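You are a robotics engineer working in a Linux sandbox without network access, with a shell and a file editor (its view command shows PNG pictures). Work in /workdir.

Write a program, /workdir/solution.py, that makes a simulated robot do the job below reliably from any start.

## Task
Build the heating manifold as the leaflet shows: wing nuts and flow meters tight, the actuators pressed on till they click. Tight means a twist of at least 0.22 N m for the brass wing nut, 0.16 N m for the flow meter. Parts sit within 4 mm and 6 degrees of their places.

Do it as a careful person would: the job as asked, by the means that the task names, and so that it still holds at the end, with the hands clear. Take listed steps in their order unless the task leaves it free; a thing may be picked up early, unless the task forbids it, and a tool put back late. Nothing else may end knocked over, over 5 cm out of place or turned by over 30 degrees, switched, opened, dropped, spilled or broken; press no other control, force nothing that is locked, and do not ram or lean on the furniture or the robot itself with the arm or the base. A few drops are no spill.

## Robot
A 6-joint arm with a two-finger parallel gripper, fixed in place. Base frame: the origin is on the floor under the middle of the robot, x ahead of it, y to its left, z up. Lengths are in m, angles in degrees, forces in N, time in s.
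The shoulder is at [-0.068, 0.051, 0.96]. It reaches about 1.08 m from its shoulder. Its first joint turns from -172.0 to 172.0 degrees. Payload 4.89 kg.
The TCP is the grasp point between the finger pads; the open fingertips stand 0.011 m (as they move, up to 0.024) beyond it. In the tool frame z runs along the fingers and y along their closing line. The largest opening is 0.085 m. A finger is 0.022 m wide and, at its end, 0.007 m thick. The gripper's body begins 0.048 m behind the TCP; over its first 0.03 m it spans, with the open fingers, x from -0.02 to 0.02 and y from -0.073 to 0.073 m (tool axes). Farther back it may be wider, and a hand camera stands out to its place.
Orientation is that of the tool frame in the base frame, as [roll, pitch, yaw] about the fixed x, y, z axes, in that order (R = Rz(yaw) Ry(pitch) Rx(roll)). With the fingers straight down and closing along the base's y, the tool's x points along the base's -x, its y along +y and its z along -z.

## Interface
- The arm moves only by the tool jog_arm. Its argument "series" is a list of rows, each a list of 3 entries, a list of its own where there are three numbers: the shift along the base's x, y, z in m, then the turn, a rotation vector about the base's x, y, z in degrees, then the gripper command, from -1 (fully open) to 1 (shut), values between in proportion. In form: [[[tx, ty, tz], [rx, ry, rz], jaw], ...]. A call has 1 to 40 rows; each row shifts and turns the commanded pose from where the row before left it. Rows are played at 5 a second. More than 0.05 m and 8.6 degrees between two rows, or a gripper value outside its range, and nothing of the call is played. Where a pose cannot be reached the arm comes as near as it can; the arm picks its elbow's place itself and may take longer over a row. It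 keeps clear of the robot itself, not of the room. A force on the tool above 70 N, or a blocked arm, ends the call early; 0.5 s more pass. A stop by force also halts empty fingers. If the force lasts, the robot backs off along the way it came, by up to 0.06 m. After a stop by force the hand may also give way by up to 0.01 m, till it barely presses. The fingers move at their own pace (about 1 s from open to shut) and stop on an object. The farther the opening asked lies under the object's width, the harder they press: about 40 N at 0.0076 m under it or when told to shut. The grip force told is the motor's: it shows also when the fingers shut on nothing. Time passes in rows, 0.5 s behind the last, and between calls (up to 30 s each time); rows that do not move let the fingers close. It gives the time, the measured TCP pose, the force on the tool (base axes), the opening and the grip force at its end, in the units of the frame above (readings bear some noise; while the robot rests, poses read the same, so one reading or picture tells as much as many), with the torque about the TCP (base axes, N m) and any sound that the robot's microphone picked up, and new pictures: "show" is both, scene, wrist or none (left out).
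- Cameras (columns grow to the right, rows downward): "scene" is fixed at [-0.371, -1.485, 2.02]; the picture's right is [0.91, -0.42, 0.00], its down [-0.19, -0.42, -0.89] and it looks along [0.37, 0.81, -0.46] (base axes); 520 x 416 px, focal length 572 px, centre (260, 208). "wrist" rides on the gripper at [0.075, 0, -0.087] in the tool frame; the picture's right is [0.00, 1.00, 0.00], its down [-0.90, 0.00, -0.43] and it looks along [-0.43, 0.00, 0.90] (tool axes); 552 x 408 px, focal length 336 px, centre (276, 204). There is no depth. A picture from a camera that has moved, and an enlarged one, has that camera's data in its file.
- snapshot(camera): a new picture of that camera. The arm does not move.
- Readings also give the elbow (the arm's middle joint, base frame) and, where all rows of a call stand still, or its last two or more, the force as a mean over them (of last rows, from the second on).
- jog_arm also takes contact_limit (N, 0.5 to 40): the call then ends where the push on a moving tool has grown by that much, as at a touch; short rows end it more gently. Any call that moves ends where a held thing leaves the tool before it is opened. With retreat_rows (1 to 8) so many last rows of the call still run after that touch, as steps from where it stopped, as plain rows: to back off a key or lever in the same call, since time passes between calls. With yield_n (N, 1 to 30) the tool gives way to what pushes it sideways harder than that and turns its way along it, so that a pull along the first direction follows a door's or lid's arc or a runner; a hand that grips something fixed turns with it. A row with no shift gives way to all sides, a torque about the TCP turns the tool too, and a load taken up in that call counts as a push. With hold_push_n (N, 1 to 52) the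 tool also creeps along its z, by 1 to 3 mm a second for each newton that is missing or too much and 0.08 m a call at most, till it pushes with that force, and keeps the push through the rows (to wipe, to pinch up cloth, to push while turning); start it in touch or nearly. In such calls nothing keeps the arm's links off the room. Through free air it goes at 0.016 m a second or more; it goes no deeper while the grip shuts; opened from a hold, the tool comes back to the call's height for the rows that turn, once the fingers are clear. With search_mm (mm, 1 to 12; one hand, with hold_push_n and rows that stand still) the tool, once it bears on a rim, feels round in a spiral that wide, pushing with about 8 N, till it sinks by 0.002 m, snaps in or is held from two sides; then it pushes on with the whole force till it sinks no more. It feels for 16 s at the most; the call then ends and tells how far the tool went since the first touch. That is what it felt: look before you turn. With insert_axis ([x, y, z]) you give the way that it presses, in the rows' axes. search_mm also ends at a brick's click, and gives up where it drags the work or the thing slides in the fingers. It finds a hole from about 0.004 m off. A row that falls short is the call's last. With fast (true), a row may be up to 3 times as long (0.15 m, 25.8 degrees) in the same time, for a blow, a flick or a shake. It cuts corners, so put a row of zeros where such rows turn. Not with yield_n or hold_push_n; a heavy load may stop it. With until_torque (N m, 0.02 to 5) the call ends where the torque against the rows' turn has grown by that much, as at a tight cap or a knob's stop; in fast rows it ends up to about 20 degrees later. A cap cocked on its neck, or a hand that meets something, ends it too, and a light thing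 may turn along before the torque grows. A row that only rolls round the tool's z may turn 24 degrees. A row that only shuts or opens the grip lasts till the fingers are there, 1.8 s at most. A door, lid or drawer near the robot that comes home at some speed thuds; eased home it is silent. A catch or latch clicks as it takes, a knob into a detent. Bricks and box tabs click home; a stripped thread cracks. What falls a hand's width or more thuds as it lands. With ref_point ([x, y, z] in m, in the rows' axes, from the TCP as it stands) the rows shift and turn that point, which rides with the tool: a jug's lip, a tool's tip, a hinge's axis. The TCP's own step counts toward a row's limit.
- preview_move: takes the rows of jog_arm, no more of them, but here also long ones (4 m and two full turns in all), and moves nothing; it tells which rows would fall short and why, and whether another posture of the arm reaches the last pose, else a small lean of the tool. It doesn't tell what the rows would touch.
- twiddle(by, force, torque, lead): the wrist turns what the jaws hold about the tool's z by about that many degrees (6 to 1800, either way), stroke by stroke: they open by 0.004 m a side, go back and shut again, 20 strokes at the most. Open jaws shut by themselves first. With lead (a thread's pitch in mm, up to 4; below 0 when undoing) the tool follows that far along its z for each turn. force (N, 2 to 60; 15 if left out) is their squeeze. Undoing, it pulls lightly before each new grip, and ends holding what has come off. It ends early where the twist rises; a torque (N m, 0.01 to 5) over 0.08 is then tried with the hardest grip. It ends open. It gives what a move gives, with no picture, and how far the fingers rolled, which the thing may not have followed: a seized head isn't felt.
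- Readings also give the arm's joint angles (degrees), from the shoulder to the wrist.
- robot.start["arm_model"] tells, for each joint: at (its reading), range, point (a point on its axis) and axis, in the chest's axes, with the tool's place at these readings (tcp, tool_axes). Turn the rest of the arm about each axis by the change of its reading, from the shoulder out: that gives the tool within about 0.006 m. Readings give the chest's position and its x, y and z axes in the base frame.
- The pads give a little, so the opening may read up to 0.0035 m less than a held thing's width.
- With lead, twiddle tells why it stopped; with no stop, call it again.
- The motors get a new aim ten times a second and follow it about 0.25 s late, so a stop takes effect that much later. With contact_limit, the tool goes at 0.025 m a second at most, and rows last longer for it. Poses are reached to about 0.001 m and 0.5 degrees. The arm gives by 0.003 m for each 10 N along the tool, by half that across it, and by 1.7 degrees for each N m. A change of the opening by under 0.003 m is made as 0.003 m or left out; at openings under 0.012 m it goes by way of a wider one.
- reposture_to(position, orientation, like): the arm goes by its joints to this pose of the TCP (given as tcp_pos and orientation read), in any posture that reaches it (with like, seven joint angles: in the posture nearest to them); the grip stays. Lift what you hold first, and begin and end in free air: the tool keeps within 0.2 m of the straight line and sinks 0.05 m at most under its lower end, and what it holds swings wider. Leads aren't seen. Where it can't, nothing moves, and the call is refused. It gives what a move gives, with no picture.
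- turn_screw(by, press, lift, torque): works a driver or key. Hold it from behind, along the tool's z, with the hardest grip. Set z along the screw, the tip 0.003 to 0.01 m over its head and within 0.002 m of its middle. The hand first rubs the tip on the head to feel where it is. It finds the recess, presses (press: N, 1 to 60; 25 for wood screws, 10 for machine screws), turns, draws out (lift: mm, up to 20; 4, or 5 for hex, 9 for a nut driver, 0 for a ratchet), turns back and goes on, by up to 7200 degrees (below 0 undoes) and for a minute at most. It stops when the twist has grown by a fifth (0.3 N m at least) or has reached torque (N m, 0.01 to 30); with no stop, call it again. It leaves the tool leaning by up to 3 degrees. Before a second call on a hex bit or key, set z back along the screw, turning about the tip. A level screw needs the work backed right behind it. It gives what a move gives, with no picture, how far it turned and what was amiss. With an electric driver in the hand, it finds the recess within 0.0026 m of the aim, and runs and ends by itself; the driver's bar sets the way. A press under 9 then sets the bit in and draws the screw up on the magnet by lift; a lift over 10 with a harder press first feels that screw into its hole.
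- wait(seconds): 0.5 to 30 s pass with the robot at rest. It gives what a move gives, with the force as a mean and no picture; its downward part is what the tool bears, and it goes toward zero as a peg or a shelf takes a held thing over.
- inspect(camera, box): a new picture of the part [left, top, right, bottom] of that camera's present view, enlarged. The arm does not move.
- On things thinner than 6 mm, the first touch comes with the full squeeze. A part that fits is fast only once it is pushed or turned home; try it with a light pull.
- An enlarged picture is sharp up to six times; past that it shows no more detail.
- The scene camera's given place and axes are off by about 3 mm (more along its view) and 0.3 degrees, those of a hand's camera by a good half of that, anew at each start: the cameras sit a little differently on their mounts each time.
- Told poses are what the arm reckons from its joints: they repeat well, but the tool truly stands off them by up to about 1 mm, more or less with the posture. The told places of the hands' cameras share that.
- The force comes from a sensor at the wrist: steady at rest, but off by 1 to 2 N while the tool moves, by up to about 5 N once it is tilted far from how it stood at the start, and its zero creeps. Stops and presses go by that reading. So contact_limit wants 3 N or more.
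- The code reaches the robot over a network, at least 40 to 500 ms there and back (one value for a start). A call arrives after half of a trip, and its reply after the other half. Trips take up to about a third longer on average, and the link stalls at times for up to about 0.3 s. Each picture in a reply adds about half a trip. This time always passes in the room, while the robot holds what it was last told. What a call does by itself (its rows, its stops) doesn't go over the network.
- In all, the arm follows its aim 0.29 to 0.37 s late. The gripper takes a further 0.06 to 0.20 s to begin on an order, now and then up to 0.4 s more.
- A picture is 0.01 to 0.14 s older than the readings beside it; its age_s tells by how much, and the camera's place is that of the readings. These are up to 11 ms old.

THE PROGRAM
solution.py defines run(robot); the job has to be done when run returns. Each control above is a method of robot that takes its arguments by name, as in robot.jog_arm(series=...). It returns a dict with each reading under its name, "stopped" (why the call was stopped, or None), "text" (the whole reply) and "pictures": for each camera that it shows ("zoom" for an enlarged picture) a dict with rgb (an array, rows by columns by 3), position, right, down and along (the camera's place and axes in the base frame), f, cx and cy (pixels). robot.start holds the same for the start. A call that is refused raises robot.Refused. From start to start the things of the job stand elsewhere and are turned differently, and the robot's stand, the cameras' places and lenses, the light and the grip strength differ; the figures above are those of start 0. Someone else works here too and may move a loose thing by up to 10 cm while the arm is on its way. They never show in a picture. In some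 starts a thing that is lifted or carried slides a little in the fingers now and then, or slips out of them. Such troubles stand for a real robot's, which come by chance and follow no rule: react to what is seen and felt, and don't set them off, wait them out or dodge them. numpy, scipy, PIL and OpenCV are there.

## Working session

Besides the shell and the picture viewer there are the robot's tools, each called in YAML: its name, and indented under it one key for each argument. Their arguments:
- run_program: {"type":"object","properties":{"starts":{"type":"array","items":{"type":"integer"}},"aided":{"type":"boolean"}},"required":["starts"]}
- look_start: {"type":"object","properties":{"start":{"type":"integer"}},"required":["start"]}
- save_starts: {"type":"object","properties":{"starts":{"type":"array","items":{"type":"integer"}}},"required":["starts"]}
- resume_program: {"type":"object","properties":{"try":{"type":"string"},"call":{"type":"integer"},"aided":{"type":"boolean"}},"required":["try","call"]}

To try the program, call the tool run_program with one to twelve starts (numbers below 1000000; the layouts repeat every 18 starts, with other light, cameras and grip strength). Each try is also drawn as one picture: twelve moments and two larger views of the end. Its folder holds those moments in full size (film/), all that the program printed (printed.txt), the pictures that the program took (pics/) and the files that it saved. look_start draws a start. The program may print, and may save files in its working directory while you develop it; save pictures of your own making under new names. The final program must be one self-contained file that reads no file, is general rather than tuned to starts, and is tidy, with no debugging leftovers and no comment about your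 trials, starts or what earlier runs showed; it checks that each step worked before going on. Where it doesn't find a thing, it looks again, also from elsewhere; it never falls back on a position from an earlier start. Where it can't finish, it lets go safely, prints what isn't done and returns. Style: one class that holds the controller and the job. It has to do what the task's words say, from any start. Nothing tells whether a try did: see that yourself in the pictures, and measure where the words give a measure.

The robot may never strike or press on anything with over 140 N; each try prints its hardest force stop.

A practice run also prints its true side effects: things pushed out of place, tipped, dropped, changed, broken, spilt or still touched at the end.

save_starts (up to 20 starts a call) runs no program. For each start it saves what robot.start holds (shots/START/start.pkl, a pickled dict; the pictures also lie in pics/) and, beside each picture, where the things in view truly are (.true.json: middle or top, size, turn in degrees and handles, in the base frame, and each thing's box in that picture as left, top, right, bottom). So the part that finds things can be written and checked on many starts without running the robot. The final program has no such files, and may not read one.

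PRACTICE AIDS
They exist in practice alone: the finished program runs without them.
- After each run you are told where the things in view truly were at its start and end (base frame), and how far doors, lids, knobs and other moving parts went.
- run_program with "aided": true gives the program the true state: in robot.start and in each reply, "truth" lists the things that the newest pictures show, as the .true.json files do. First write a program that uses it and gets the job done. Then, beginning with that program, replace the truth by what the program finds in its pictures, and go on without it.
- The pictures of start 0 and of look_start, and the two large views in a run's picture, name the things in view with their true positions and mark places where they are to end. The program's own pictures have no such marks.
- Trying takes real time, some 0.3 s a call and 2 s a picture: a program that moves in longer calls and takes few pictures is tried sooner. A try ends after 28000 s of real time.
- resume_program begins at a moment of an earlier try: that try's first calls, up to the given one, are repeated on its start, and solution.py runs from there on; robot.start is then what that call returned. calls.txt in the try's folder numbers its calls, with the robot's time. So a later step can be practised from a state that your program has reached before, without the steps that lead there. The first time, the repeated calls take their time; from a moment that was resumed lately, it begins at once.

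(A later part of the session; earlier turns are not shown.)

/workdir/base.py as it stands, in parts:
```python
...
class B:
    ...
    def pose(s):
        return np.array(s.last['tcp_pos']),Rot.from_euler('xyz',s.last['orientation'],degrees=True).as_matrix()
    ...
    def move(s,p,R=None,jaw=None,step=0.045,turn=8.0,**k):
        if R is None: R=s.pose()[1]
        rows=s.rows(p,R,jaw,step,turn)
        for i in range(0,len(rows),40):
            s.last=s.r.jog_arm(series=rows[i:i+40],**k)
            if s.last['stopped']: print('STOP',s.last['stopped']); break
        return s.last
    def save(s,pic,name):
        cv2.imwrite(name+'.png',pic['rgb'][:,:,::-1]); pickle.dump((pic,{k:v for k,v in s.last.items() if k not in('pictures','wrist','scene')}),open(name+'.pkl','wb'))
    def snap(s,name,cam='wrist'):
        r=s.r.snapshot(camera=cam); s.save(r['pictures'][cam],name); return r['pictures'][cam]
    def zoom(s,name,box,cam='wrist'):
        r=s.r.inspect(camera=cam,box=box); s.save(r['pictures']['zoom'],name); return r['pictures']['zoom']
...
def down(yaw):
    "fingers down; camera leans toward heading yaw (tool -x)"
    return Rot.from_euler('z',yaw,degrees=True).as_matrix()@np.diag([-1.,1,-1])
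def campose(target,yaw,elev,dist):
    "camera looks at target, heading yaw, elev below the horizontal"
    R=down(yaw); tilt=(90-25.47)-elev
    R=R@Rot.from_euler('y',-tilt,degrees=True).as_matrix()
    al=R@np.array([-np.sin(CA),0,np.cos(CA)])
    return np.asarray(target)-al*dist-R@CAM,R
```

View /workdir/runs/003_start1/w0.png

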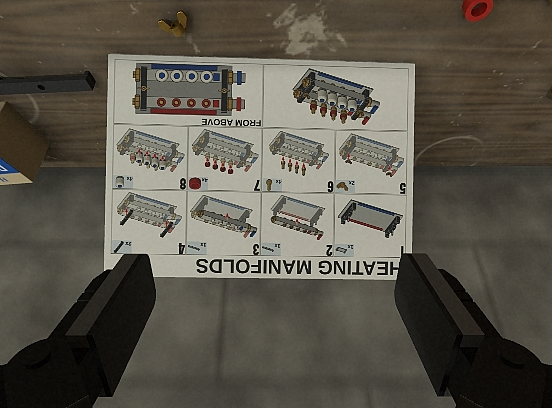

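View /workdir/runs/003_start1/s_leaf.png

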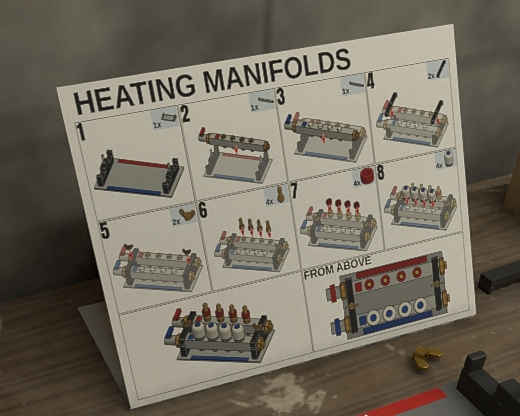

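```bash
cd /workdir; cat > body.py <<'E'
def run(robot):
    b=B(robot)
    c=np.array([0.589+0.16,0.505+0.16,0.90])
    p,R=campose(c,45,30,0.40)
    b.move(p+[0,0,0.05],R)
    for i,box in enumerate([[330,188,418,254],[255,188,343,254],[180,188,268,254],[102,188,190,254],[330,126,418,192],[255,126,343,192],[180,126,268,192],[104,126,192,192],[280,55,400,135],[125,50,255,135]]): b.zoom(f'z{i}',box)
    # frame
    c=np.array([0.589,0.505,0.78])
    p,R=campose(c,45,64,0.30); b.move(p,R); b.snap('f0')
    p,R=campose(c,45,89,0.30); b.move(p,R); b.snap('f1')
    e=np.array([np.cos(np.radians(-44)),np.sin(np.radians(-44)),0])
    p,R=campose(c+e*0.13,-44,45,0.26); b.move(p,R); b.snap('f2'); b.zoom('f2z',[150,110,400,295])
    p,R=campose(c+e*0.13,0,55,0.26); b.move(p,R); b.snap('f3'); b.zoom('f3z',[150,110,400,295])
    c=np.array([0.455,0.39,0.78])
    p,R=campose(c,45,64,0.30); b.move(p,R); b.snap('b0')
    p,R=campose(c,45,89,0.30); b.move(p,R); b.snap('b1')
    p,R=campose(c-e*0.11,45,55,0.24); b.move(p,R); b.snap('b2')
    p,R=campose(c+e*0.11,45,55,0.24); b.move(p,R); b.snap('b3')
    for n,c,yaw in [('clamp',[0.596,0.132,0.75],45),('nut',[0.703,0.156,0.748],0),('nut2',[0.703,0.156,0.748],64),('act',[0.743,0.327,0.761],-46),('act2',[0.743,0.327,0.761],134),('meter',[0.277,0.545,0.752],90),('meter2',[0.277,0.545,0.752],0),('ring',[0.319,0.632,0.747],45),('strip',[0.33,0.76,0.75],45)]:
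        p,R=campose(c,yaw,60,0.24); b.move(p+[0,0,0.05],R); b.move(p,R); b.snap(n); b.zoom(n+'z',[216,160,336,248] if n not in('clamp','strip') else [150,110,400,295])
E
cat base.py body.py > solution.py
cat > mm.py <<'E'
import sys,cv2,numpy as np,os
# mm.py out cols [-r] files
out=sys.argv[1]; cols=int(sys.argv[2]); fs=sys.argv[3:]
rot=False; sc=1.0
while fs[0].startswith('-'):
    if fs[0]=='-r': rot=True
    else: sc=float(fs[0][2:])
    fs=fs[1:]
ims=[]
for f in fs:
    im=cv2.imread(f if f.endswith('.png') else f+'.png')
    if rot: im=im[::-1,::-1].copy()
    if sc!=1: im=cv2.resize(im,None,fx=sc,fy=sc,interpolation=cv2.INTER_AREA if sc<1 else cv2.INTER_CUBIC)
    cv2.putText(im,os.path.basename(f)[:24],(3,14),0,0.5,(0,255,255),1); ims.append(im)
H=max(i.shape[0] for i in ims);W=max(i.shape[1] for i in ims)
rows=(len(ims)+cols-1)//cols
M=np.zeros((H*rows,W*cols,3),np.uint8)
for k,i in enumerate(ims): M[k//cols*H:k//cols*H+i.shape[0],k%cols*W:k%cols*W+i.shape[1]]=i
cv2.imwrite('/workdir/pics/'+out+'.png',M)
E
```

```text
(no output)
```

run_program:
  starts: [1]

```text
start 1: the program ran to its end; ended at 55 s after 65 calls; force stops 0; side effects: none; picture: runs/004_start1/film.png
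truly, at the start (base frame, m): manifold frame middle [0.589, 0.505, 0.785], turned -44.0 degrees; flow bar middle [0.427, 0.361, 0.78], turned -45.0 degrees; return bar middle [0.482, 0.416, 0.78], turned -45.0 degrees; bar clamp middle [0.981, 0.418, 0.75], turned 48.0 degrees; bar clamp middle [0.596, 0.132, 0.75], turned -135.0 degrees; lock ring middle [0.401, 0.884, 0.747], turned -110.0 degrees; lock ring middle [0.499, 0.75, 0.747], turned -92.0 degrees; lock ring middle [0.319, 0.632, 0.747], turned 65.0 degrees; lock ring middle [0.242, 0.627, 0.747], turned 178.0 degrees; brass wing nut middle [0.703, 0.156, 0.748], turned 64.0 degrees; brass wing nut middle [0.769, 0.508, 0.748], turned -23.0 degrees; flow meter middle [0.426, 0.787, 0.752], turned -83.0 degrees; valve actuator middle [0.629, 0.206, 0.761], turned -117.0 degrees; flow meter middle [0.277, 0.545, 0.752], turned 1.0 degrees; valve actuator middle [0.743, 0.327, 0.761], turned 44.0 degrees; flow meter middle [0.183, 0.68, 0.752], turned 49.0 degrees
truly, at the end (base frame, m): manifold frame middle [0.589, 0.505, 0.785], turned -44.0 degrees; flow bar middle [0.427, 0.361, 0.78], turned -45.0 degrees; return bar middle [0.482, 0.416, 0.78], turned -45.0 degrees; bar clamp middle [0.596, 0.132, 0.75], turned -135.0 degrees; lock ring middle [0.401, 0.884, 0.747], turned -110.0 degrees; lock ring middle [0.319, 0.632, 0.747], turned 65.0 degrees; lock ring middle [0.242, 0.627, 0.747], turned 178.0 degrees; brass wing nut middle [0.703, 0.156, 0.748], turned 64.0 degrees; flow meter middle [0.426, 0.787, 0.752], turned -83.0 degrees; valve actuator middle [0.629, 0.206, 0.761], turned -117.0 degrees; flow meter middle [0.277, 0.545, 0.752], turned 1.0 degrees; valve actuator middle [0.743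, 0.327, 0.761], turned 44.0 degrees; flow meter middle [0.183, 0.68, 0.752], turned 49.0 degrees; flow meter middle [0.449, 0.95, 0.752], turned 58.0 degrees; valve actuator middle [0.74, 0.064, 0.761], turned -54.0 degrees; meter holder middle [0.354, 0.764, 0.747], turned -45.0 degrees
```

```bash
cd /workdir/runs/004_start1; python3 ../../mm.py a 3 -r z0 z1 z2 z3 z4 z5 z6 z7; python3 ../../mm.py b 2 -r -s1.4 z8 z9
```

```text
(no output)
```

View /workdir/pics/a.png

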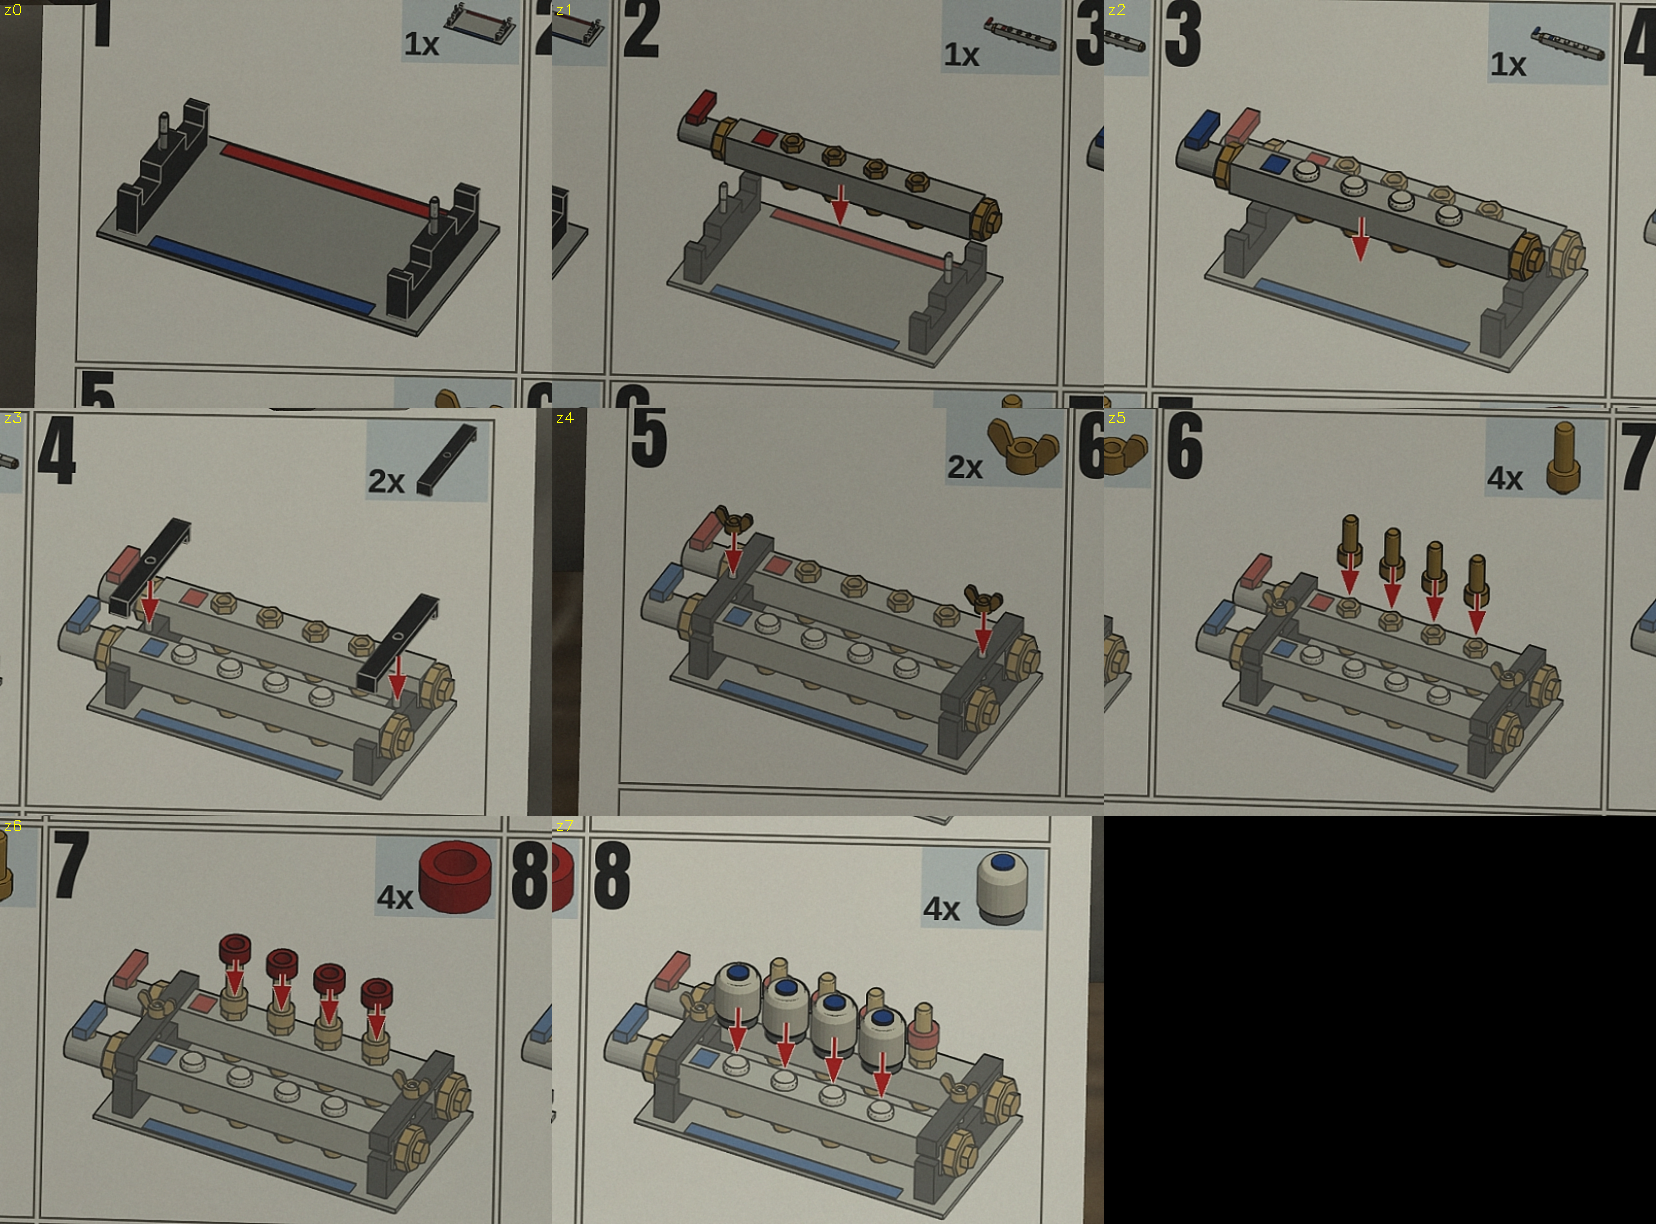

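View /workdir/pics/b.png

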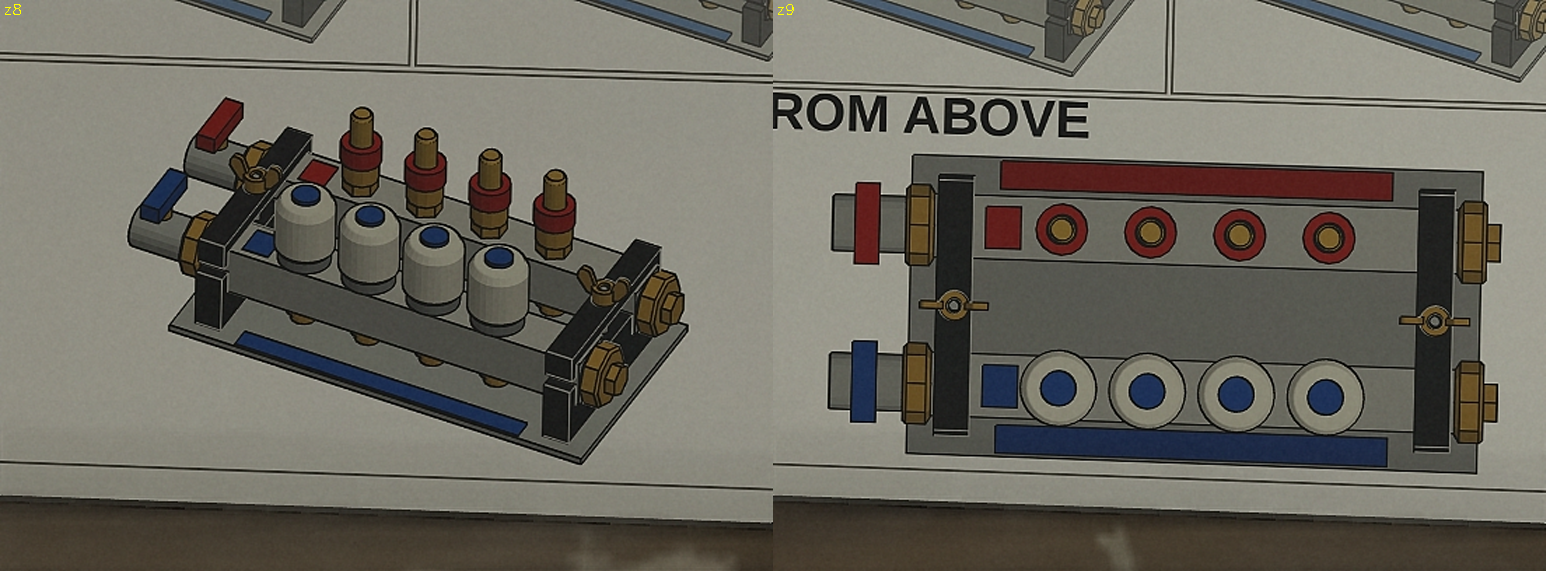

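```bash
cd /workdir/runs/004_start1; python3 ../../mm.py a 3 -r f0 f1 f2 f2z f3 f3z b0 b1 b2;  python3 ../../mm.py b 3 -r clampz nutz nut2z actz act2z meterz meter2z ringz stripz
```

```text
(no output)
```

View /workdir/pics/a.png

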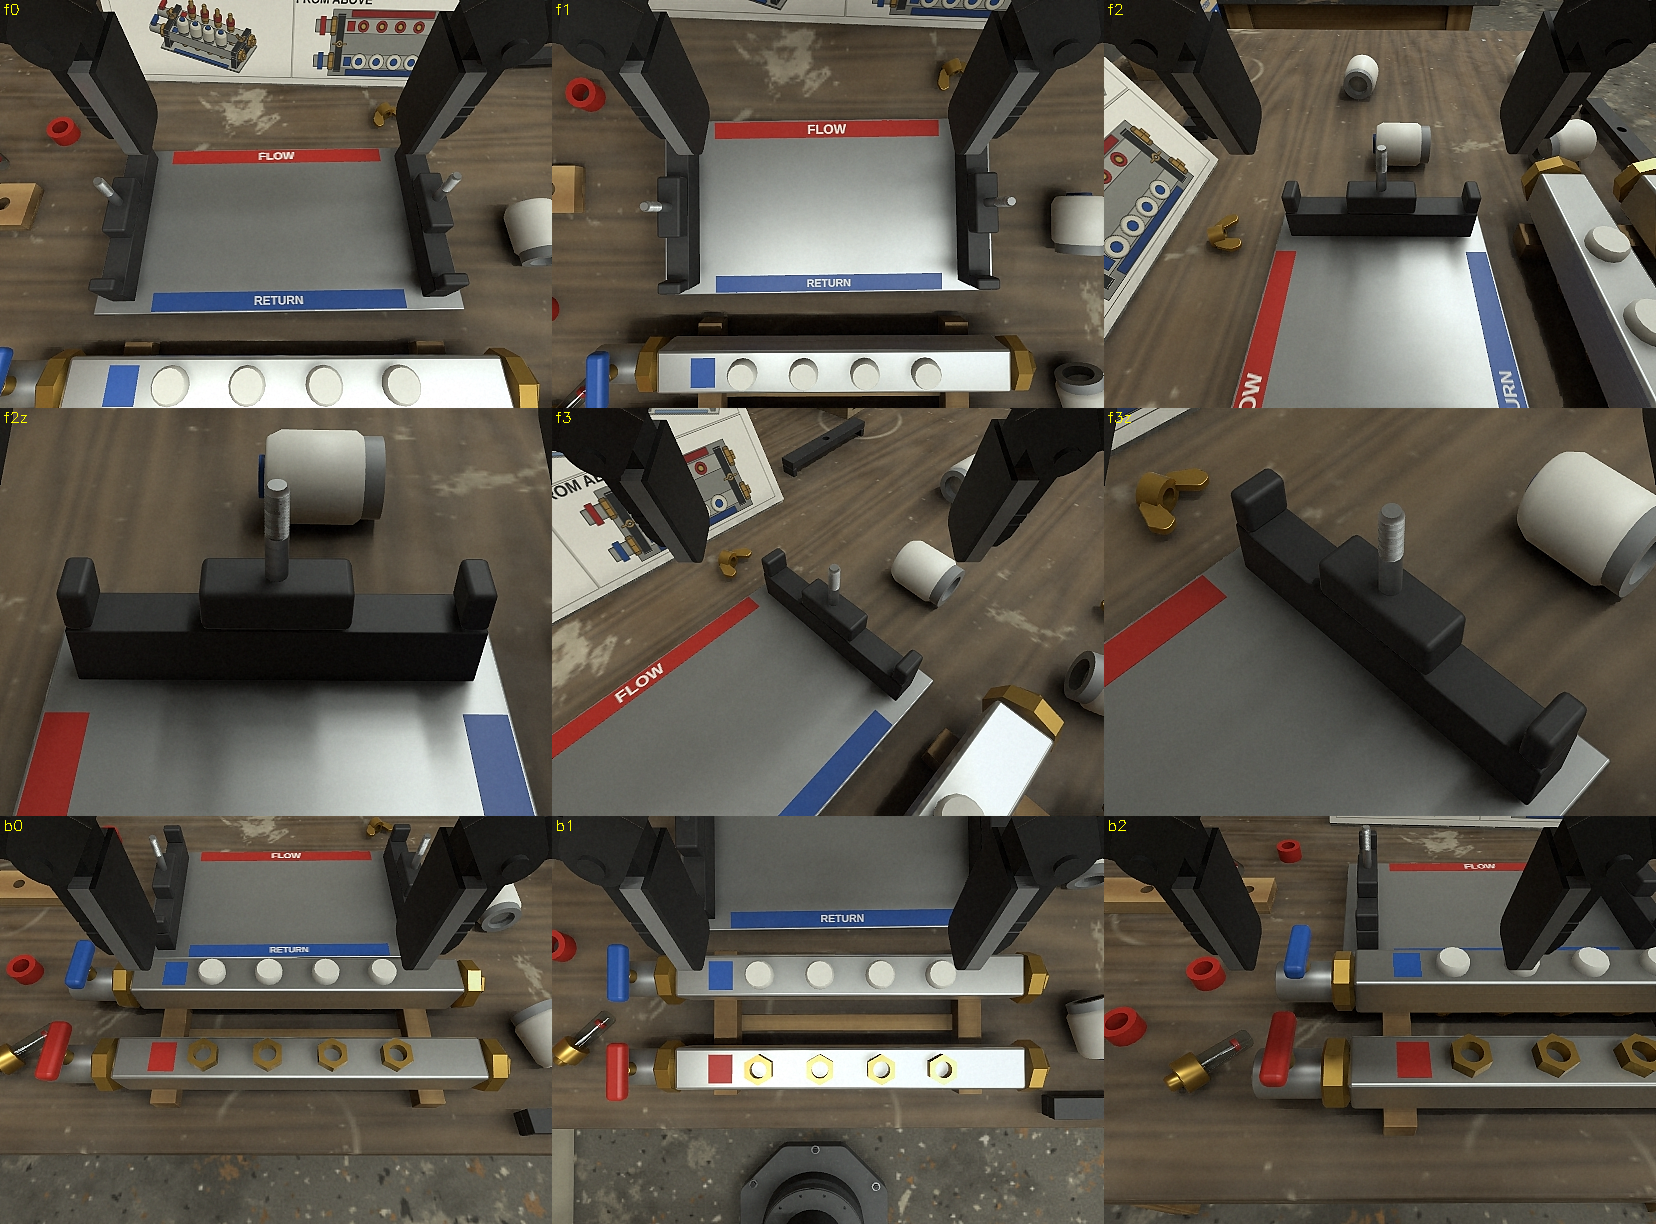

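View /workdir/pics/b.png

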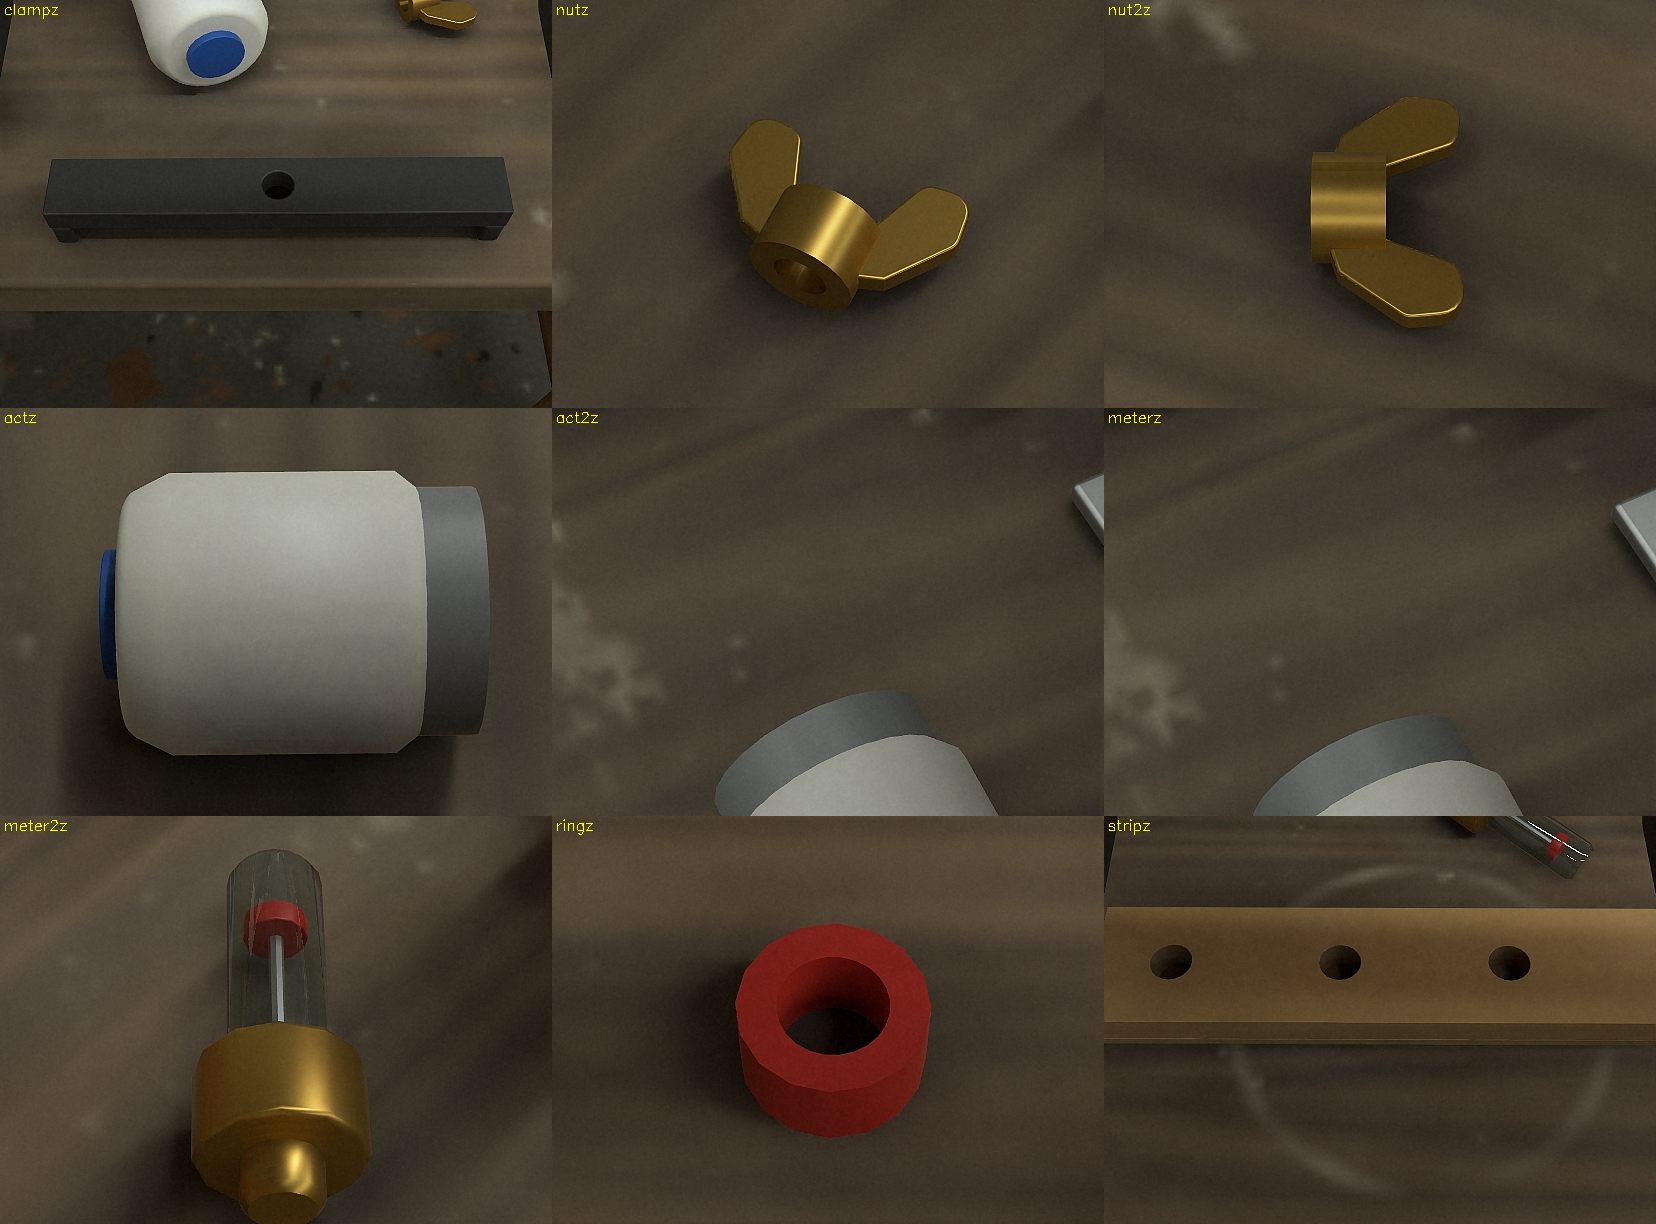

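```bash
cd /workdir
cat > body.py <<'E'
def run(robot):
    b=B(robot)
    fr=[t for t in robot.start['truth'] if t['name']=='manifold frame'][0]
    c=np.array(fr['centre']); yaw=fr['yaw']
    if yaw>90: yaw-=180
    h=yaw+90
    u=np.array([np.cos(np.radians(yaw)),np.sin(np.radians(yaw)),0]); v=np.array([-u[1],u[0],0])
    p,R=b.pose(); b.move([p[0],p[1],1.15])
    T=[]
    for k,s in enumerate([-0.4,-0.2,0,0.2,0.4]):
        q=c+u*s-v*0.17; q[2]=1.15
        b.move(q,down(h),step=0.049)
        r=robot.snapshot(camera='wrist'); b.save(r['pictures']['wrist'],f's{k}')
        T+=r['truth']
    D={}
    for t in T: D[(t['name'],tuple(t['centre']))]=t
    pickle.dump(list(D.values()),open('truth.pkl','wb'))
E
cat base.py body.py > solution.py
```

```text
(no output)
```

run_program:
  starts: [0,1,2,3,4,5,6,7,8]
  aided: true

```text
start 0: the program ran to its end; ended at 14 s after 11 calls; force stops 0; side effects: none; picture: runs/005_start0/film.png
truly, at the start (base frame, m): manifold frame middle [0.552, 0.66, 0.785], turned -51.0 degrees; flow bar middle [0.401, 0.459, 0.78], turned -46.0 degrees; return bar middle [0.457, 0.514, 0.78], turned -46.0 degrees; bar clamp middle [0.593, 0.342, 0.75], turned 133.0 degrees; bar clamp middle [0.644, 0.246, 0.75], turned -145.0 degrees; lock ring middle [0.424, 0.863, 0.747], turned 125.0 degrees; lock ring middle [0.215, 0.605, 0.747], turned 64.0 degrees; lock ring middle [0.256, 0.643, 0.747], turned -46.0 degrees; brass wing nut middle [0.712, 0.296, 0.748], turned 146.0 degrees; flow meter middle [0.284, 0.737, 0.752], turned -113.0 degrees; valve actuator middle [0.703, 0.443, 0.761], turned -110.0 degrees; flow meter middle [0.188, 0.711, 0.752], turned 168.0 degrees; valve actuator middle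 [0.77, 0.334, 0.761], turned 71.0 degrees; valve actuator middle [0.861, 0.29, 0.761], turned 128.0 degrees; valve actuator middle [0.886, 0.453, 0.761], turned 37.0 degrees; timber rest middle [0.44, 0.474, 0.75], turned -46.0 degrees
truly, at the end (base frame, m): manifold frame middle [0.552, 0.66, 0.785], turned -51.0 degrees; flow bar middle [0.401, 0.459, 0.78], turned -46.0 degrees; return bar middle [0.457, 0.514, 0.78], turned -46.0 degrees; bar clamp middle [0.593, 0.342, 0.75], turned 133.0 degrees; bar clamp middle [0.644, 0.246, 0.75], turned -145.0 degrees; brass wing nut middle [0.724, 0.121, 0.748], turned 83.0 degrees; brass wing nut middle [0.712, 0.296, 0.748], turned 146.0 degrees; valve actuator middle [0.703, 0.443, 0.761], turned -110.0 degrees; valve actuator middle [0.77, 0.334, 0.761], turned 71.0 degrees; valve actuator middle [0.861, 0.29, 0.761], turned 128.0 degrees; valve actuator middle [0.886, 0.453, 0.761], turned 37.0 degrees

start 1: the program ran to its end; ended at 13 s after 11 calls; force stops 0; side effects: none; picture: runs/005_start1/film.png
truly, at the start (base frame, m): manifold frame middle [0.589, 0.505, 0.785], turned -44.0 degrees; flow bar middle [0.427, 0.361, 0.78], turned -45.0 degrees; return bar middle [0.482, 0.416, 0.78], turned -45.0 degrees; bar clamp middle [0.981, 0.418, 0.75], turned 48.0 degrees; bar clamp middle [0.596, 0.132, 0.75], turned -135.0 degrees; lock ring middle [0.401, 0.884, 0.747], turned -110.0 degrees; lock ring middle [0.499, 0.75, 0.747], turned -92.0 degrees; lock ring middle [0.319, 0.632, 0.747], turned 65.0 degrees; lock ring middle [0.242, 0.627, 0.747], turned 178.0 degrees; brass wing nut middle [0.703, 0.156, 0.748], turned 64.0 degrees; brass wing nut middle [0.769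, 0.508, 0.748], turned -23.0 degrees; flow meter middle [0.426, 0.787, 0.752], turned -83.0 degrees; valve actuator middle [0.629, 0.206, 0.761], turned -117.0 degrees; flow meter middle [0.277, 0.545, 0.752], turned 1.0 degrees; valve actuator middle [0.743, 0.327, 0.761], turned 44.0 degrees; flow meter middle [0.183, 0.68, 0.752], turned 49.0 degrees
truly, at the end (base frame, m): manifold frame middle [0.589, 0.505, 0.785], turned -44.0 degrees; flow bar middle [0.427, 0.361, 0.78], turned -45.0 degrees; return bar middle [0.482, 0.416, 0.78], turned -45.0 degrees; bar clamp middle [0.981, 0.418, 0.75], turned 48.0 degrees; bar clamp middle [0.596, 0.132, 0.75], turned -135.0 degrees; lock ring middle [0.401, 0.884, 0.747], turned -110.0 degrees; lock ring middle [0.499, 0.75, 0.747], turned -92.0 degrees; lock ring middle [0.319, 0.632, 0.747], turned 65.0 degrees; lock ring middle [0.242, 0.627, 0.747], turned 178.0 degrees; brass wing nut middle [0.703, 0.156, 0.748], turned 64.0 degrees; flow meter middle [0.426, 0.787, 0.752], turned -83.0 degrees; valve actuator middle [0.629, 0.206, 0.761], turned -117.0 degrees; flow meter middle [0.277, 0.545, 0.752], turned 1.0 degrees; valve actuator middle [0.743, 0.327, 0.761], turned 44.0 degrees; flow meter middle [0.183, 0.68, 0.752], turned 49.0 degrees; valve actuator middle [0.888, 0.251, 0.761], turned -50.0 degrees

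start 2: the program ran to its end; ended at 12 s after 11 calls; force stops 0; side effects: none; picture: runs/005_start2/film.png
truly, at the start (base frame, m): manifold frame middle [0.565, 0.611, 0.785], turned -45.0 degrees; flow bar middle [0.386, 0.478, 0.78], turned -48.0 degrees; return bar middle [0.443, 0.53, 0.78], turned -48.0 degrees; bar clamp middle [0.908, 0.532, 0.75], turned 19.0 degrees; bar clamp middle [0.703, 0.301, 0.75], turned -46.0 degrees; lock ring middle [0.128, 0.723, 0.747], turned 84.0 degrees; lock ring middle [0.11, 0.792, 0.747], turned -76.0 degrees; lock ring middle [0.627, 0.733, 0.747], turned -112.0 degrees; lock ring middle [0.193, 0.765, 0.747], turned -122.0 degrees; brass wing nut middle [0.608, 0.29, 0.748], turned -62.0 degrees; brass wing nut middle [0.537, 0.304, 0.748], turned 2.0 degrees; flow meter middle [0.255, 0.715, 0.752], turned -177.0 degrees; valve actuator middle [0.791, 0.254, 0.761], turned 35.0 degrees; flow meter middle [0.515, 0.843, 0.752], turned -30.0 degrees; valve actuator middle [0.685, 0.191, 0.761], turned -56.0 degrees; flow meter middle [0.169, 0.906, 0.752], turned 31.0 degrees
truly, at the end (base frame, m): manifold frame middle [0.565, 0.611, 0.785], turned -45.0 degrees; flow bar middle [0.386, 0.478, 0.78], turned -48.0 degrees; return bar middle [0.443, 0.53, 0.78], turned -48.0 degrees; bar clamp middle [0.908, 0.532, 0.75], turned 19.0 degrees; bar clamp middle [0.703, 0.301, 0.75], turned -46.0 degrees; lock ring middle [0.128, 0.723, 0.747], turned 84.0 degrees; lock ring middle [0.11, 0.792, 0.747], turned -76.0 degrees; lock ring middle [0.627, 0.733, 0.747], turned -112.0 degrees; lock ring middle [0.193, 0.765, 0.747], turned -122.0 degrees; brass wing nut middle [0.608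, 0.29, 0.748], turned -62.0 degrees; brass wing nut middle [0.537, 0.304, 0.748], turned 2.0 degrees; flow meter middle [0.255, 0.715, 0.752], turned -177.0 degrees; valve actuator middle [0.791, 0.254, 0.761], turned 35.0 degrees; flow meter middle [0.515, 0.843, 0.752], turned -30.0 degrees; valve actuator middle [0.685, 0.191, 0.761], turned -56.0 degrees; flow meter middle [0.169, 0.906, 0.752], turned 31.0 degrees

start 3: the program ran to its end; ended at 14 s after 11 calls; force stops 0; side effects: none; picture: runs/005_start3/film.png
truly, at the start (base frame, m): manifold frame middle [0.47, 0.612, 0.785], turned -45.0 degrees; flow bar middle [0.311, 0.473, 0.78], turned -46.0 degrees; return bar middle [0.367, 0.527, 0.78], turned -46.0 degrees; bar clamp middle [0.629, 0.363, 0.75], turned -133.0 degrees; bar clamp middle [0.548, 0.289, 0.75], turned 143.0 degrees; lock ring middle [0.254, 0.968, 0.747], turned 24.0 degrees; lock ring middle [0.106, 0.86, 0.747], turned -39.0 degrees; lock ring middle [0.485, 0.798, 0.747], turned 129.0 degrees; lock ring middle [0.266, 0.74, 0.747], turned 101.0 degrees; brass wing nut middle [0.659, 0.493, 0.748], turned -159.0 degrees; brass wing nut middle [0.641, 0.232, 0.748], turned 160.0 degrees; flow meter middle [0.066, 0.713, 0.752], turned 127.0 degrees; valve actuator middle [0.739, 0.458, 0.761], turned -94.0 degrees; flow meter middle [0.447, 0.878, 0.752], turned -76.0 degrees; valve actuator middle [0.821, 0.489, 0.761], turned 42.0 degrees; flow meter middle [0.194, 0.784, 0.752], turned -118.0 degrees
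truly, at the end (base frame, m): manifold frame middle [0.47, 0.612, 0.785], turned -45.0 degrees; flow bar middle [0.311, 0.473, 0.78], turned -46.0 degrees; return bar middle [0.367, 0.527, 0.78], turned -46.0 degrees; bar clamp middle [0.629, 0.363, 0.75], turned -133.0 degrees; bar clamp middle [0.548, 0.289, 0.75], turned 143.0 degrees; lock ring middle [0.254, 0.968, 0.747], turned 24.0 degrees; brass wing nut middle [0.659, 0.493, 0.748], turned -159.0 degrees; brass wing nut middle [0.641, 0.232, 0.748], turned 160.0 degrees; valve actuator middle [0.739, 0.458, 0.761], turned -94.0 degrees; valve actuator middle [0.821, 0.489, 0.761], turned 42.0 degrees; valve actuator middle [0.639, 0.636, 0.761], turned 38.0 degrees; valve actuator middle [0.775, 0.291, 0.761], turned 170.0 degrees

start 4: the program ran to its end; ended at 16 s after 11 calls; force stops 0; side effects: none; picture: runs/005_start4/film.png
truly, at the start (base frame, m): manifold frame middle [0.541, 0.541, 0.785], turned -45.0 degrees; flow bar middle [0.35, 0.412, 0.78], turned -45.0 degrees; return bar middle [0.405, 0.468, 0.78], turned -45.0 degrees; bar clamp middle [0.58, 0.281, 0.75], turned -30.0 degrees; bar clamp middle [0.709, 0.094, 0.75], turned -154.0 degrees; lock ring middle [0.247, 0.959, 0.747], turned -171.0 degrees; lock ring middle [0.433, 0.77, 0.747], turned 118.0 degrees; lock ring middle [0.572, 0.694, 0.747], turned 55.0 degrees; lock ring middle [0.416, 0.694, 0.747], turned -15.0 degrees; brass wing nut middle [0.755, 0.451, 0.748], turned 166.0 degrees; brass wing nut middle [0.645, 0.181, 0.748], turned 128.0 degrees; flow meter middle [0.201, 0.76, 0.752], turned -78.0 degrees; valve actuator middle [0.838, 0.517, 0.761], turned 43.0 degrees; flow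 meter middle [0.239, 0.678, 0.752], turned 23.0 degrees; valve actuator middle [0.805, 0.397, 0.761], turned 128.0 degrees; flow meter middle [0.128, 0.638, 0.751], turned 167.0 degrees
truly, at the end (base frame, m): manifold frame middle [0.541, 0.541, 0.785], turned -45.0 degrees; flow bar middle [0.35, 0.412, 0.78], turned -45.0 degrees; return bar middle [0.405, 0.468, 0.78], turned -45.0 degrees; bar clamp middle [0.58, 0.281, 0.75], turned -30.0 degrees; bar clamp middle [0.709, 0.094, 0.75], turned -154.0 degrees; lock ring middle [0.433, 0.77, 0.747], turned 118.0 degrees; lock ring middle [0.572, 0.694, 0.747], turned 55.0 degrees; lock ring middle [0.416, 0.694, 0.747], turned -15.0 degrees; brass wing nut middle [0.755, 0.451, 0.748], turned 166.0 degrees; brass wing nut middle [0.645, 0.181, 0.748], turned 128.0 degrees; valve actuator middle [0.838, 0.517, 0.761], turned 43.0 degrees; flow meter middle [0.239, 0.678, 0.752], turned 23.0 degrees; valve actuator middle [0.805, 0.397, 0.761], turned 128.0 degrees; flow meter middle [0.128, 0.638, 0.751], turned 167.0 degrees; valve actuator middle [0.79, 0.276, 0.761], turned 1.0 degrees; flow meter middle [0.317, 0.657, 0.752], turned -171.0 degrees

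start 5: the program ran to its end; ended at 15 s after 11 calls; force stops 0; side effects: none; picture: runs/005_start5/film.png
truly, at the start (base frame, m): manifold frame middle [0.632, -0.229, 0.785], turned -85.0 degrees; flow bar middle [0.406, -0.243, 0.78], turned -90.0 degrees; return bar middle [0.484, -0.243, 0.78], turned -90.0 degrees; bar clamp middle [0.46, -0.484, 0.75], turned -89.0 degrees; bar clamp middle [0.442, -0.551, 0.75], turned -71.0 degrees; lock ring middle [0.541, 0.136, 0.747], turned 144.0 degrees; lock ring middle [0.546, 0.059, 0.747], turned 131.0 degrees; lock ring middle [0.853, -0.079, 0.747], turned 33.0 degrees; lock ring middle [0.763, 0.039, 0.747], turned -98.0 degrees; brass wing nut middle [0.638, -0.673, 0.748], turned -160.0 degrees; brass wing nut middle [0.518, -0.665, 0.748], turned 116.0 degrees; flow meter middle [0.473, 0.068, 0.752], turned 151.0 degrees; valve actuator middle [0.7, -0.49, 0.761], turned -73.0 degrees; flow meter middle [0.556, -0.004, 0.752], turned 10.0 degrees; valve actuator middle [0.558, -0.749, 0.761], turned -65.0 degrees; flow meter middle [0.459, -0.019, 0.752], turned 10.0 degrees
truly, at the end (base frame, m): manifold frame middle [0.632, -0.229, 0.785], turned -85.0 degrees; flow bar middle [0.406, -0.243, 0.78], turned -90.0 degrees; return bar middle [0.484, -0.243, 0.78], turned -90.0 degrees; bar clamp middle [0.46, -0.484, 0.75], turned -89.0 degrees; bar clamp middle [0.442, -0.551, 0.75], turned -71.0 degrees; lock ring middle [0.546, 0.059, 0.747], turned 131.0 degrees; lock ring middle [0.853, -0.079, 0.747], turned 33.0 degrees; brass wing nut middle [0.638, -0.673, 0.748], turned -160.0 degrees; brass wing nut middle [0.518, -0.665, 0.748], turned 116.0 degrees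; flow meter middle [0.473, 0.068, 0.752], turned 151.0 degrees; valve actuator middle [0.7, -0.49, 0.761], turned -73.0 degrees; flow meter middle [0.556, -0.004, 0.752], turned 10.0 degrees; valve actuator middle [0.558, -0.749, 0.761], turned -65.0 degrees; flow meter middle [0.459, -0.019, 0.752], turned 10.0 degrees; valve actuator middle [0.617, -0.563, 0.761], turned 178.0 degrees; valve actuator middle [0.603, -0.466, 0.761], turned 60.0 degrees

start 6: the program ran to its end; ended at 13 s after 11 calls; force stops 0; side effects: none; picture: runs/005_start6/film.png
truly, at the start (base frame, m): manifold frame middle [0.541, 0.541, 0.785], turned -45.0 degrees; flow bar middle [0.4, 0.367, 0.78], turned -42.0 degrees; return bar middle [0.452, 0.425, 0.78], turned -42.0 degrees; bar clamp middle [0.631, 0.251, 0.75], turned -46.0 degrees; bar clamp middle [0.751, 0.263, 0.75], turned -53.0 degrees; lock ring middle [0.196, 0.751, 0.747], turned 138.0 degrees; lock ring middle [0.389, 0.933, 0.747], turned -122.0 degrees; lock ring middle [0.145, 0.869, 0.747], turned -137.0 degrees; brass wing nut middle [0.64, 0.363, 0.748], turned 37.0 degrees; brass wing nut middle [0.731, 0.355, 0.748], turned 153.0 degrees; flow meter middle [0.117, 0.709, 0.752], turned -16.0 degrees; valve actuator middle [0.922, 0.247, 0.761], turned 97.0 degrees; valve actuator middle [0.769, 0.452, 0.761], turned 145.0 degrees; valve actuator middle [0.855, 0.362, 0.761], turned 147.0 degrees; flow meter middle [0.358, 0.696, 0.752], turned 138.0 degrees; valve actuator middle [0.731, 0.126, 0.761], turned -115.0 degrees
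truly, at the end (base frame, m): manifold frame middle [0.541, 0.541, 0.785], turned -45.0 degrees; flow bar middle [0.4, 0.367, 0.78], turned -42.0 degrees; return bar middle [0.452, 0.425, 0.78], turned -42.0 degrees; bar clamp middle [0.631, 0.251, 0.75], turned -46.0 degrees; bar clamp middle [0.751, 0.263, 0.75], turned -53.0 degrees; lock ring middle [0.196, 0.751, 0.747], turned 138.0 degrees; lock ring middle [0.232, 0.519, 0.747], turned 3.0 degrees; lock ring middle [0.389, 0.933, 0.747], turned -122.0 degrees; lock ring middle [0.145, 0.869, 0.747], turned -137.0 degrees; brass wing nut middle [0.64, 0.363, 0.748], turned 37.0 degrees; brass wing nut middle [0.731, 0.355, 0.748], turned 153.0 degrees; flow meter middle [0.117, 0.709, 0.752], turned -16.0 degrees; valve actuator middle [0.922, 0.247, 0.761], turned 97.0 degrees; flow meter middle [0.239, 0.697, 0.752], turned -140.0 degrees; valve actuator middle [0.769, 0.452, 0.761], turned 145.0 degrees; valve actuator middle [0.855, 0.362, 0.761], turned 147.0 degrees

start 7: the program ran to its end; ended at 11 s after 11 calls; force stops 0; side effects: none; picture: runs/005_start7/film.png
truly, at the start (base frame, m): manifold frame middle [0.506, 0.506, 0.785], turned -45.0 degrees; flow bar middle [0.349, 0.354, 0.78], turned -46.0 degrees; return bar middle [0.405, 0.409, 0.78], turned -46.0 degrees; bar clamp middle [0.848, 0.433, 0.75], turned -54.0 degrees; bar clamp middle [0.664, 0.238, 0.75], turned 64.0 degrees; lock ring middle [0.108, 0.654, 0.747], turned 24.0 degrees; lock ring middle [0.211, 0.585, 0.747], turned 117.0 degrees; lock ring middle [0.226, 0.679, 0.747], turned 37.0 degrees; brass wing nut middle [0.573, 0.156, 0.748], turned -66.0 degrees; flow meter middle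 [0.273, 0.64, 0.752], turned -140.0 degrees; valve actuator middle [0.814, 0.218, 0.761], turned -69.0 degrees; valve actuator middle [0.721, 0.437, 0.761], turned -141.0 degrees; flow meter middle [0.329, 0.674, 0.752], turned -117.0 degrees; valve actuator middle [0.572, 0.629, 0.761], turned -25.0 degrees; flow meter middle [0.38, 0.786, 0.752], turned 133.0 degrees; valve actuator middle [0.753, 0.121, 0.761], turned 38.0 degrees
truly, at the end (base frame, m): manifold frame middle [0.506, 0.506, 0.785], turned -45.0 degrees; flow bar middle [0.349, 0.354, 0.78], turned -46.0 degrees; return bar middle [0.405, 0.409, 0.78], turned -46.0 degrees; bar clamp middle [0.848, 0.433, 0.75], turned -54.0 degrees; bar clamp middle [0.664, 0.238, 0.75], turned 64.0 degrees; brass wing nut middle [0.573, 0.156, 0.748], turned -66.0 degrees; brass wing nut middle [0.688, 0.346, 0.748], turned -40.0 degrees; valve actuator middle [0.814, 0.218, 0.761], turned -69.0 degrees; valve actuator middle [0.721, 0.437, 0.761], turned -141.0 degrees; valve actuator middle [0.572, 0.629, 0.761], turned -25.0 degrees; flow meter middle [0.38, 0.786, 0.752], turned 133.0 degrees; valve actuator middle [0.753, 0.121, 0.761], turned 38.0 degrees

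start 8: the program ran to its end; ended at 17 s after 11 calls; force stops 0; side effects: none; picture: runs/005_start8/film.png
truly, at the start (base frame, m): manifold frame middle [0.576, 0.576, 0.785], turned -45.0 degrees; flow bar middle [0.434, 0.408, 0.78], turned -47.0 degrees; return bar middle [0.491, 0.461, 0.78], turned -47.0 degrees; bar clamp middle [0.62, 0.174, 0.75], turned -137.0 degrees; bar clamp middle [0.753, 0.19, 0.75], turned 152.0 degrees; lock ring middle [0.268, 0.602, 0.747], turned 150.0 degrees; lock ring middle [0.294, 0.731, 0.747], turned 84.0 degrees; lock ring middle [0.313, 0.665, 0.747], turned -159.0 degrees; lock ring middle [0.275, 0.806, 0.747], turned -128.0 degrees; brass wing nut middle [0.649, 0.264, 0.748], turned 88.0 degrees; brass wing nut middle [0.745, 0.293, 0.748], turned 101.0 degrees; flow meter middle [0.362, 0.691, 0.752], turned -52.0 degrees; valve actuator middle [0.777, 0.371, 0.761], turned 66.0 degrees; flow meter middle [0.365, 0.746, 0.751], turned -145.0 degrees; valve actuator middle [0.893, 0.433, 0.761], turned 73.0 degrees; flow meter middle [0.197, 0.878, 0.752], turned 79.0 degrees
truly, at the end (base frame, m): manifold frame middle [0.576, 0.576, 0.785], turned -45.0 degrees; flow bar middle [0.434, 0.408, 0.78], turned -47.0 degrees; return bar middle [0.491, 0.461, 0.78], turned -47.0 degrees; bar clamp middle [0.62, 0.174, 0.75], turned -137.0 degrees; bar clamp middle [0.753, 0.19, 0.75], turned 152.0 degrees; lock ring middle [0.268, 0.602, 0.747], turned 150.0 degrees; lock ring middle [0.294, 0.731, 0.747], turned 84.0 degrees; lock ring middle [0.313, 0.665, 0.747], turned -159.0 degrees; lock ring middle [0.275, 0.806, 0.747], turned -128.0 degrees; brass wing nut middle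 [0.649, 0.264, 0.748], turned 88.0 degrees; brass wing nut middle [0.745, 0.293, 0.748], turned 101.0 degrees; flow meter middle [0.362, 0.691, 0.752], turned -52.0 degrees; valve actuator middle [0.777, 0.371, 0.761], turned 66.0 degrees; flow meter middle [0.365, 0.746, 0.751], turned -145.0 degrees; valve actuator middle [0.893, 0.433, 0.761], turned 73.0 degrees; flow meter middle [0.197, 0.878, 0.752], turned 79.0 degrees
```

```bash
cd /workdir/runs; python3 ../mm.py a 3 -r 005_start1/s4 005_start1/s2 005_start1/s0 005_start3/s4 005_start3/s2 005_start3/s0 005_start5/s4 005_start5/s2 005_start5/s0
```

```text
(no output)
```

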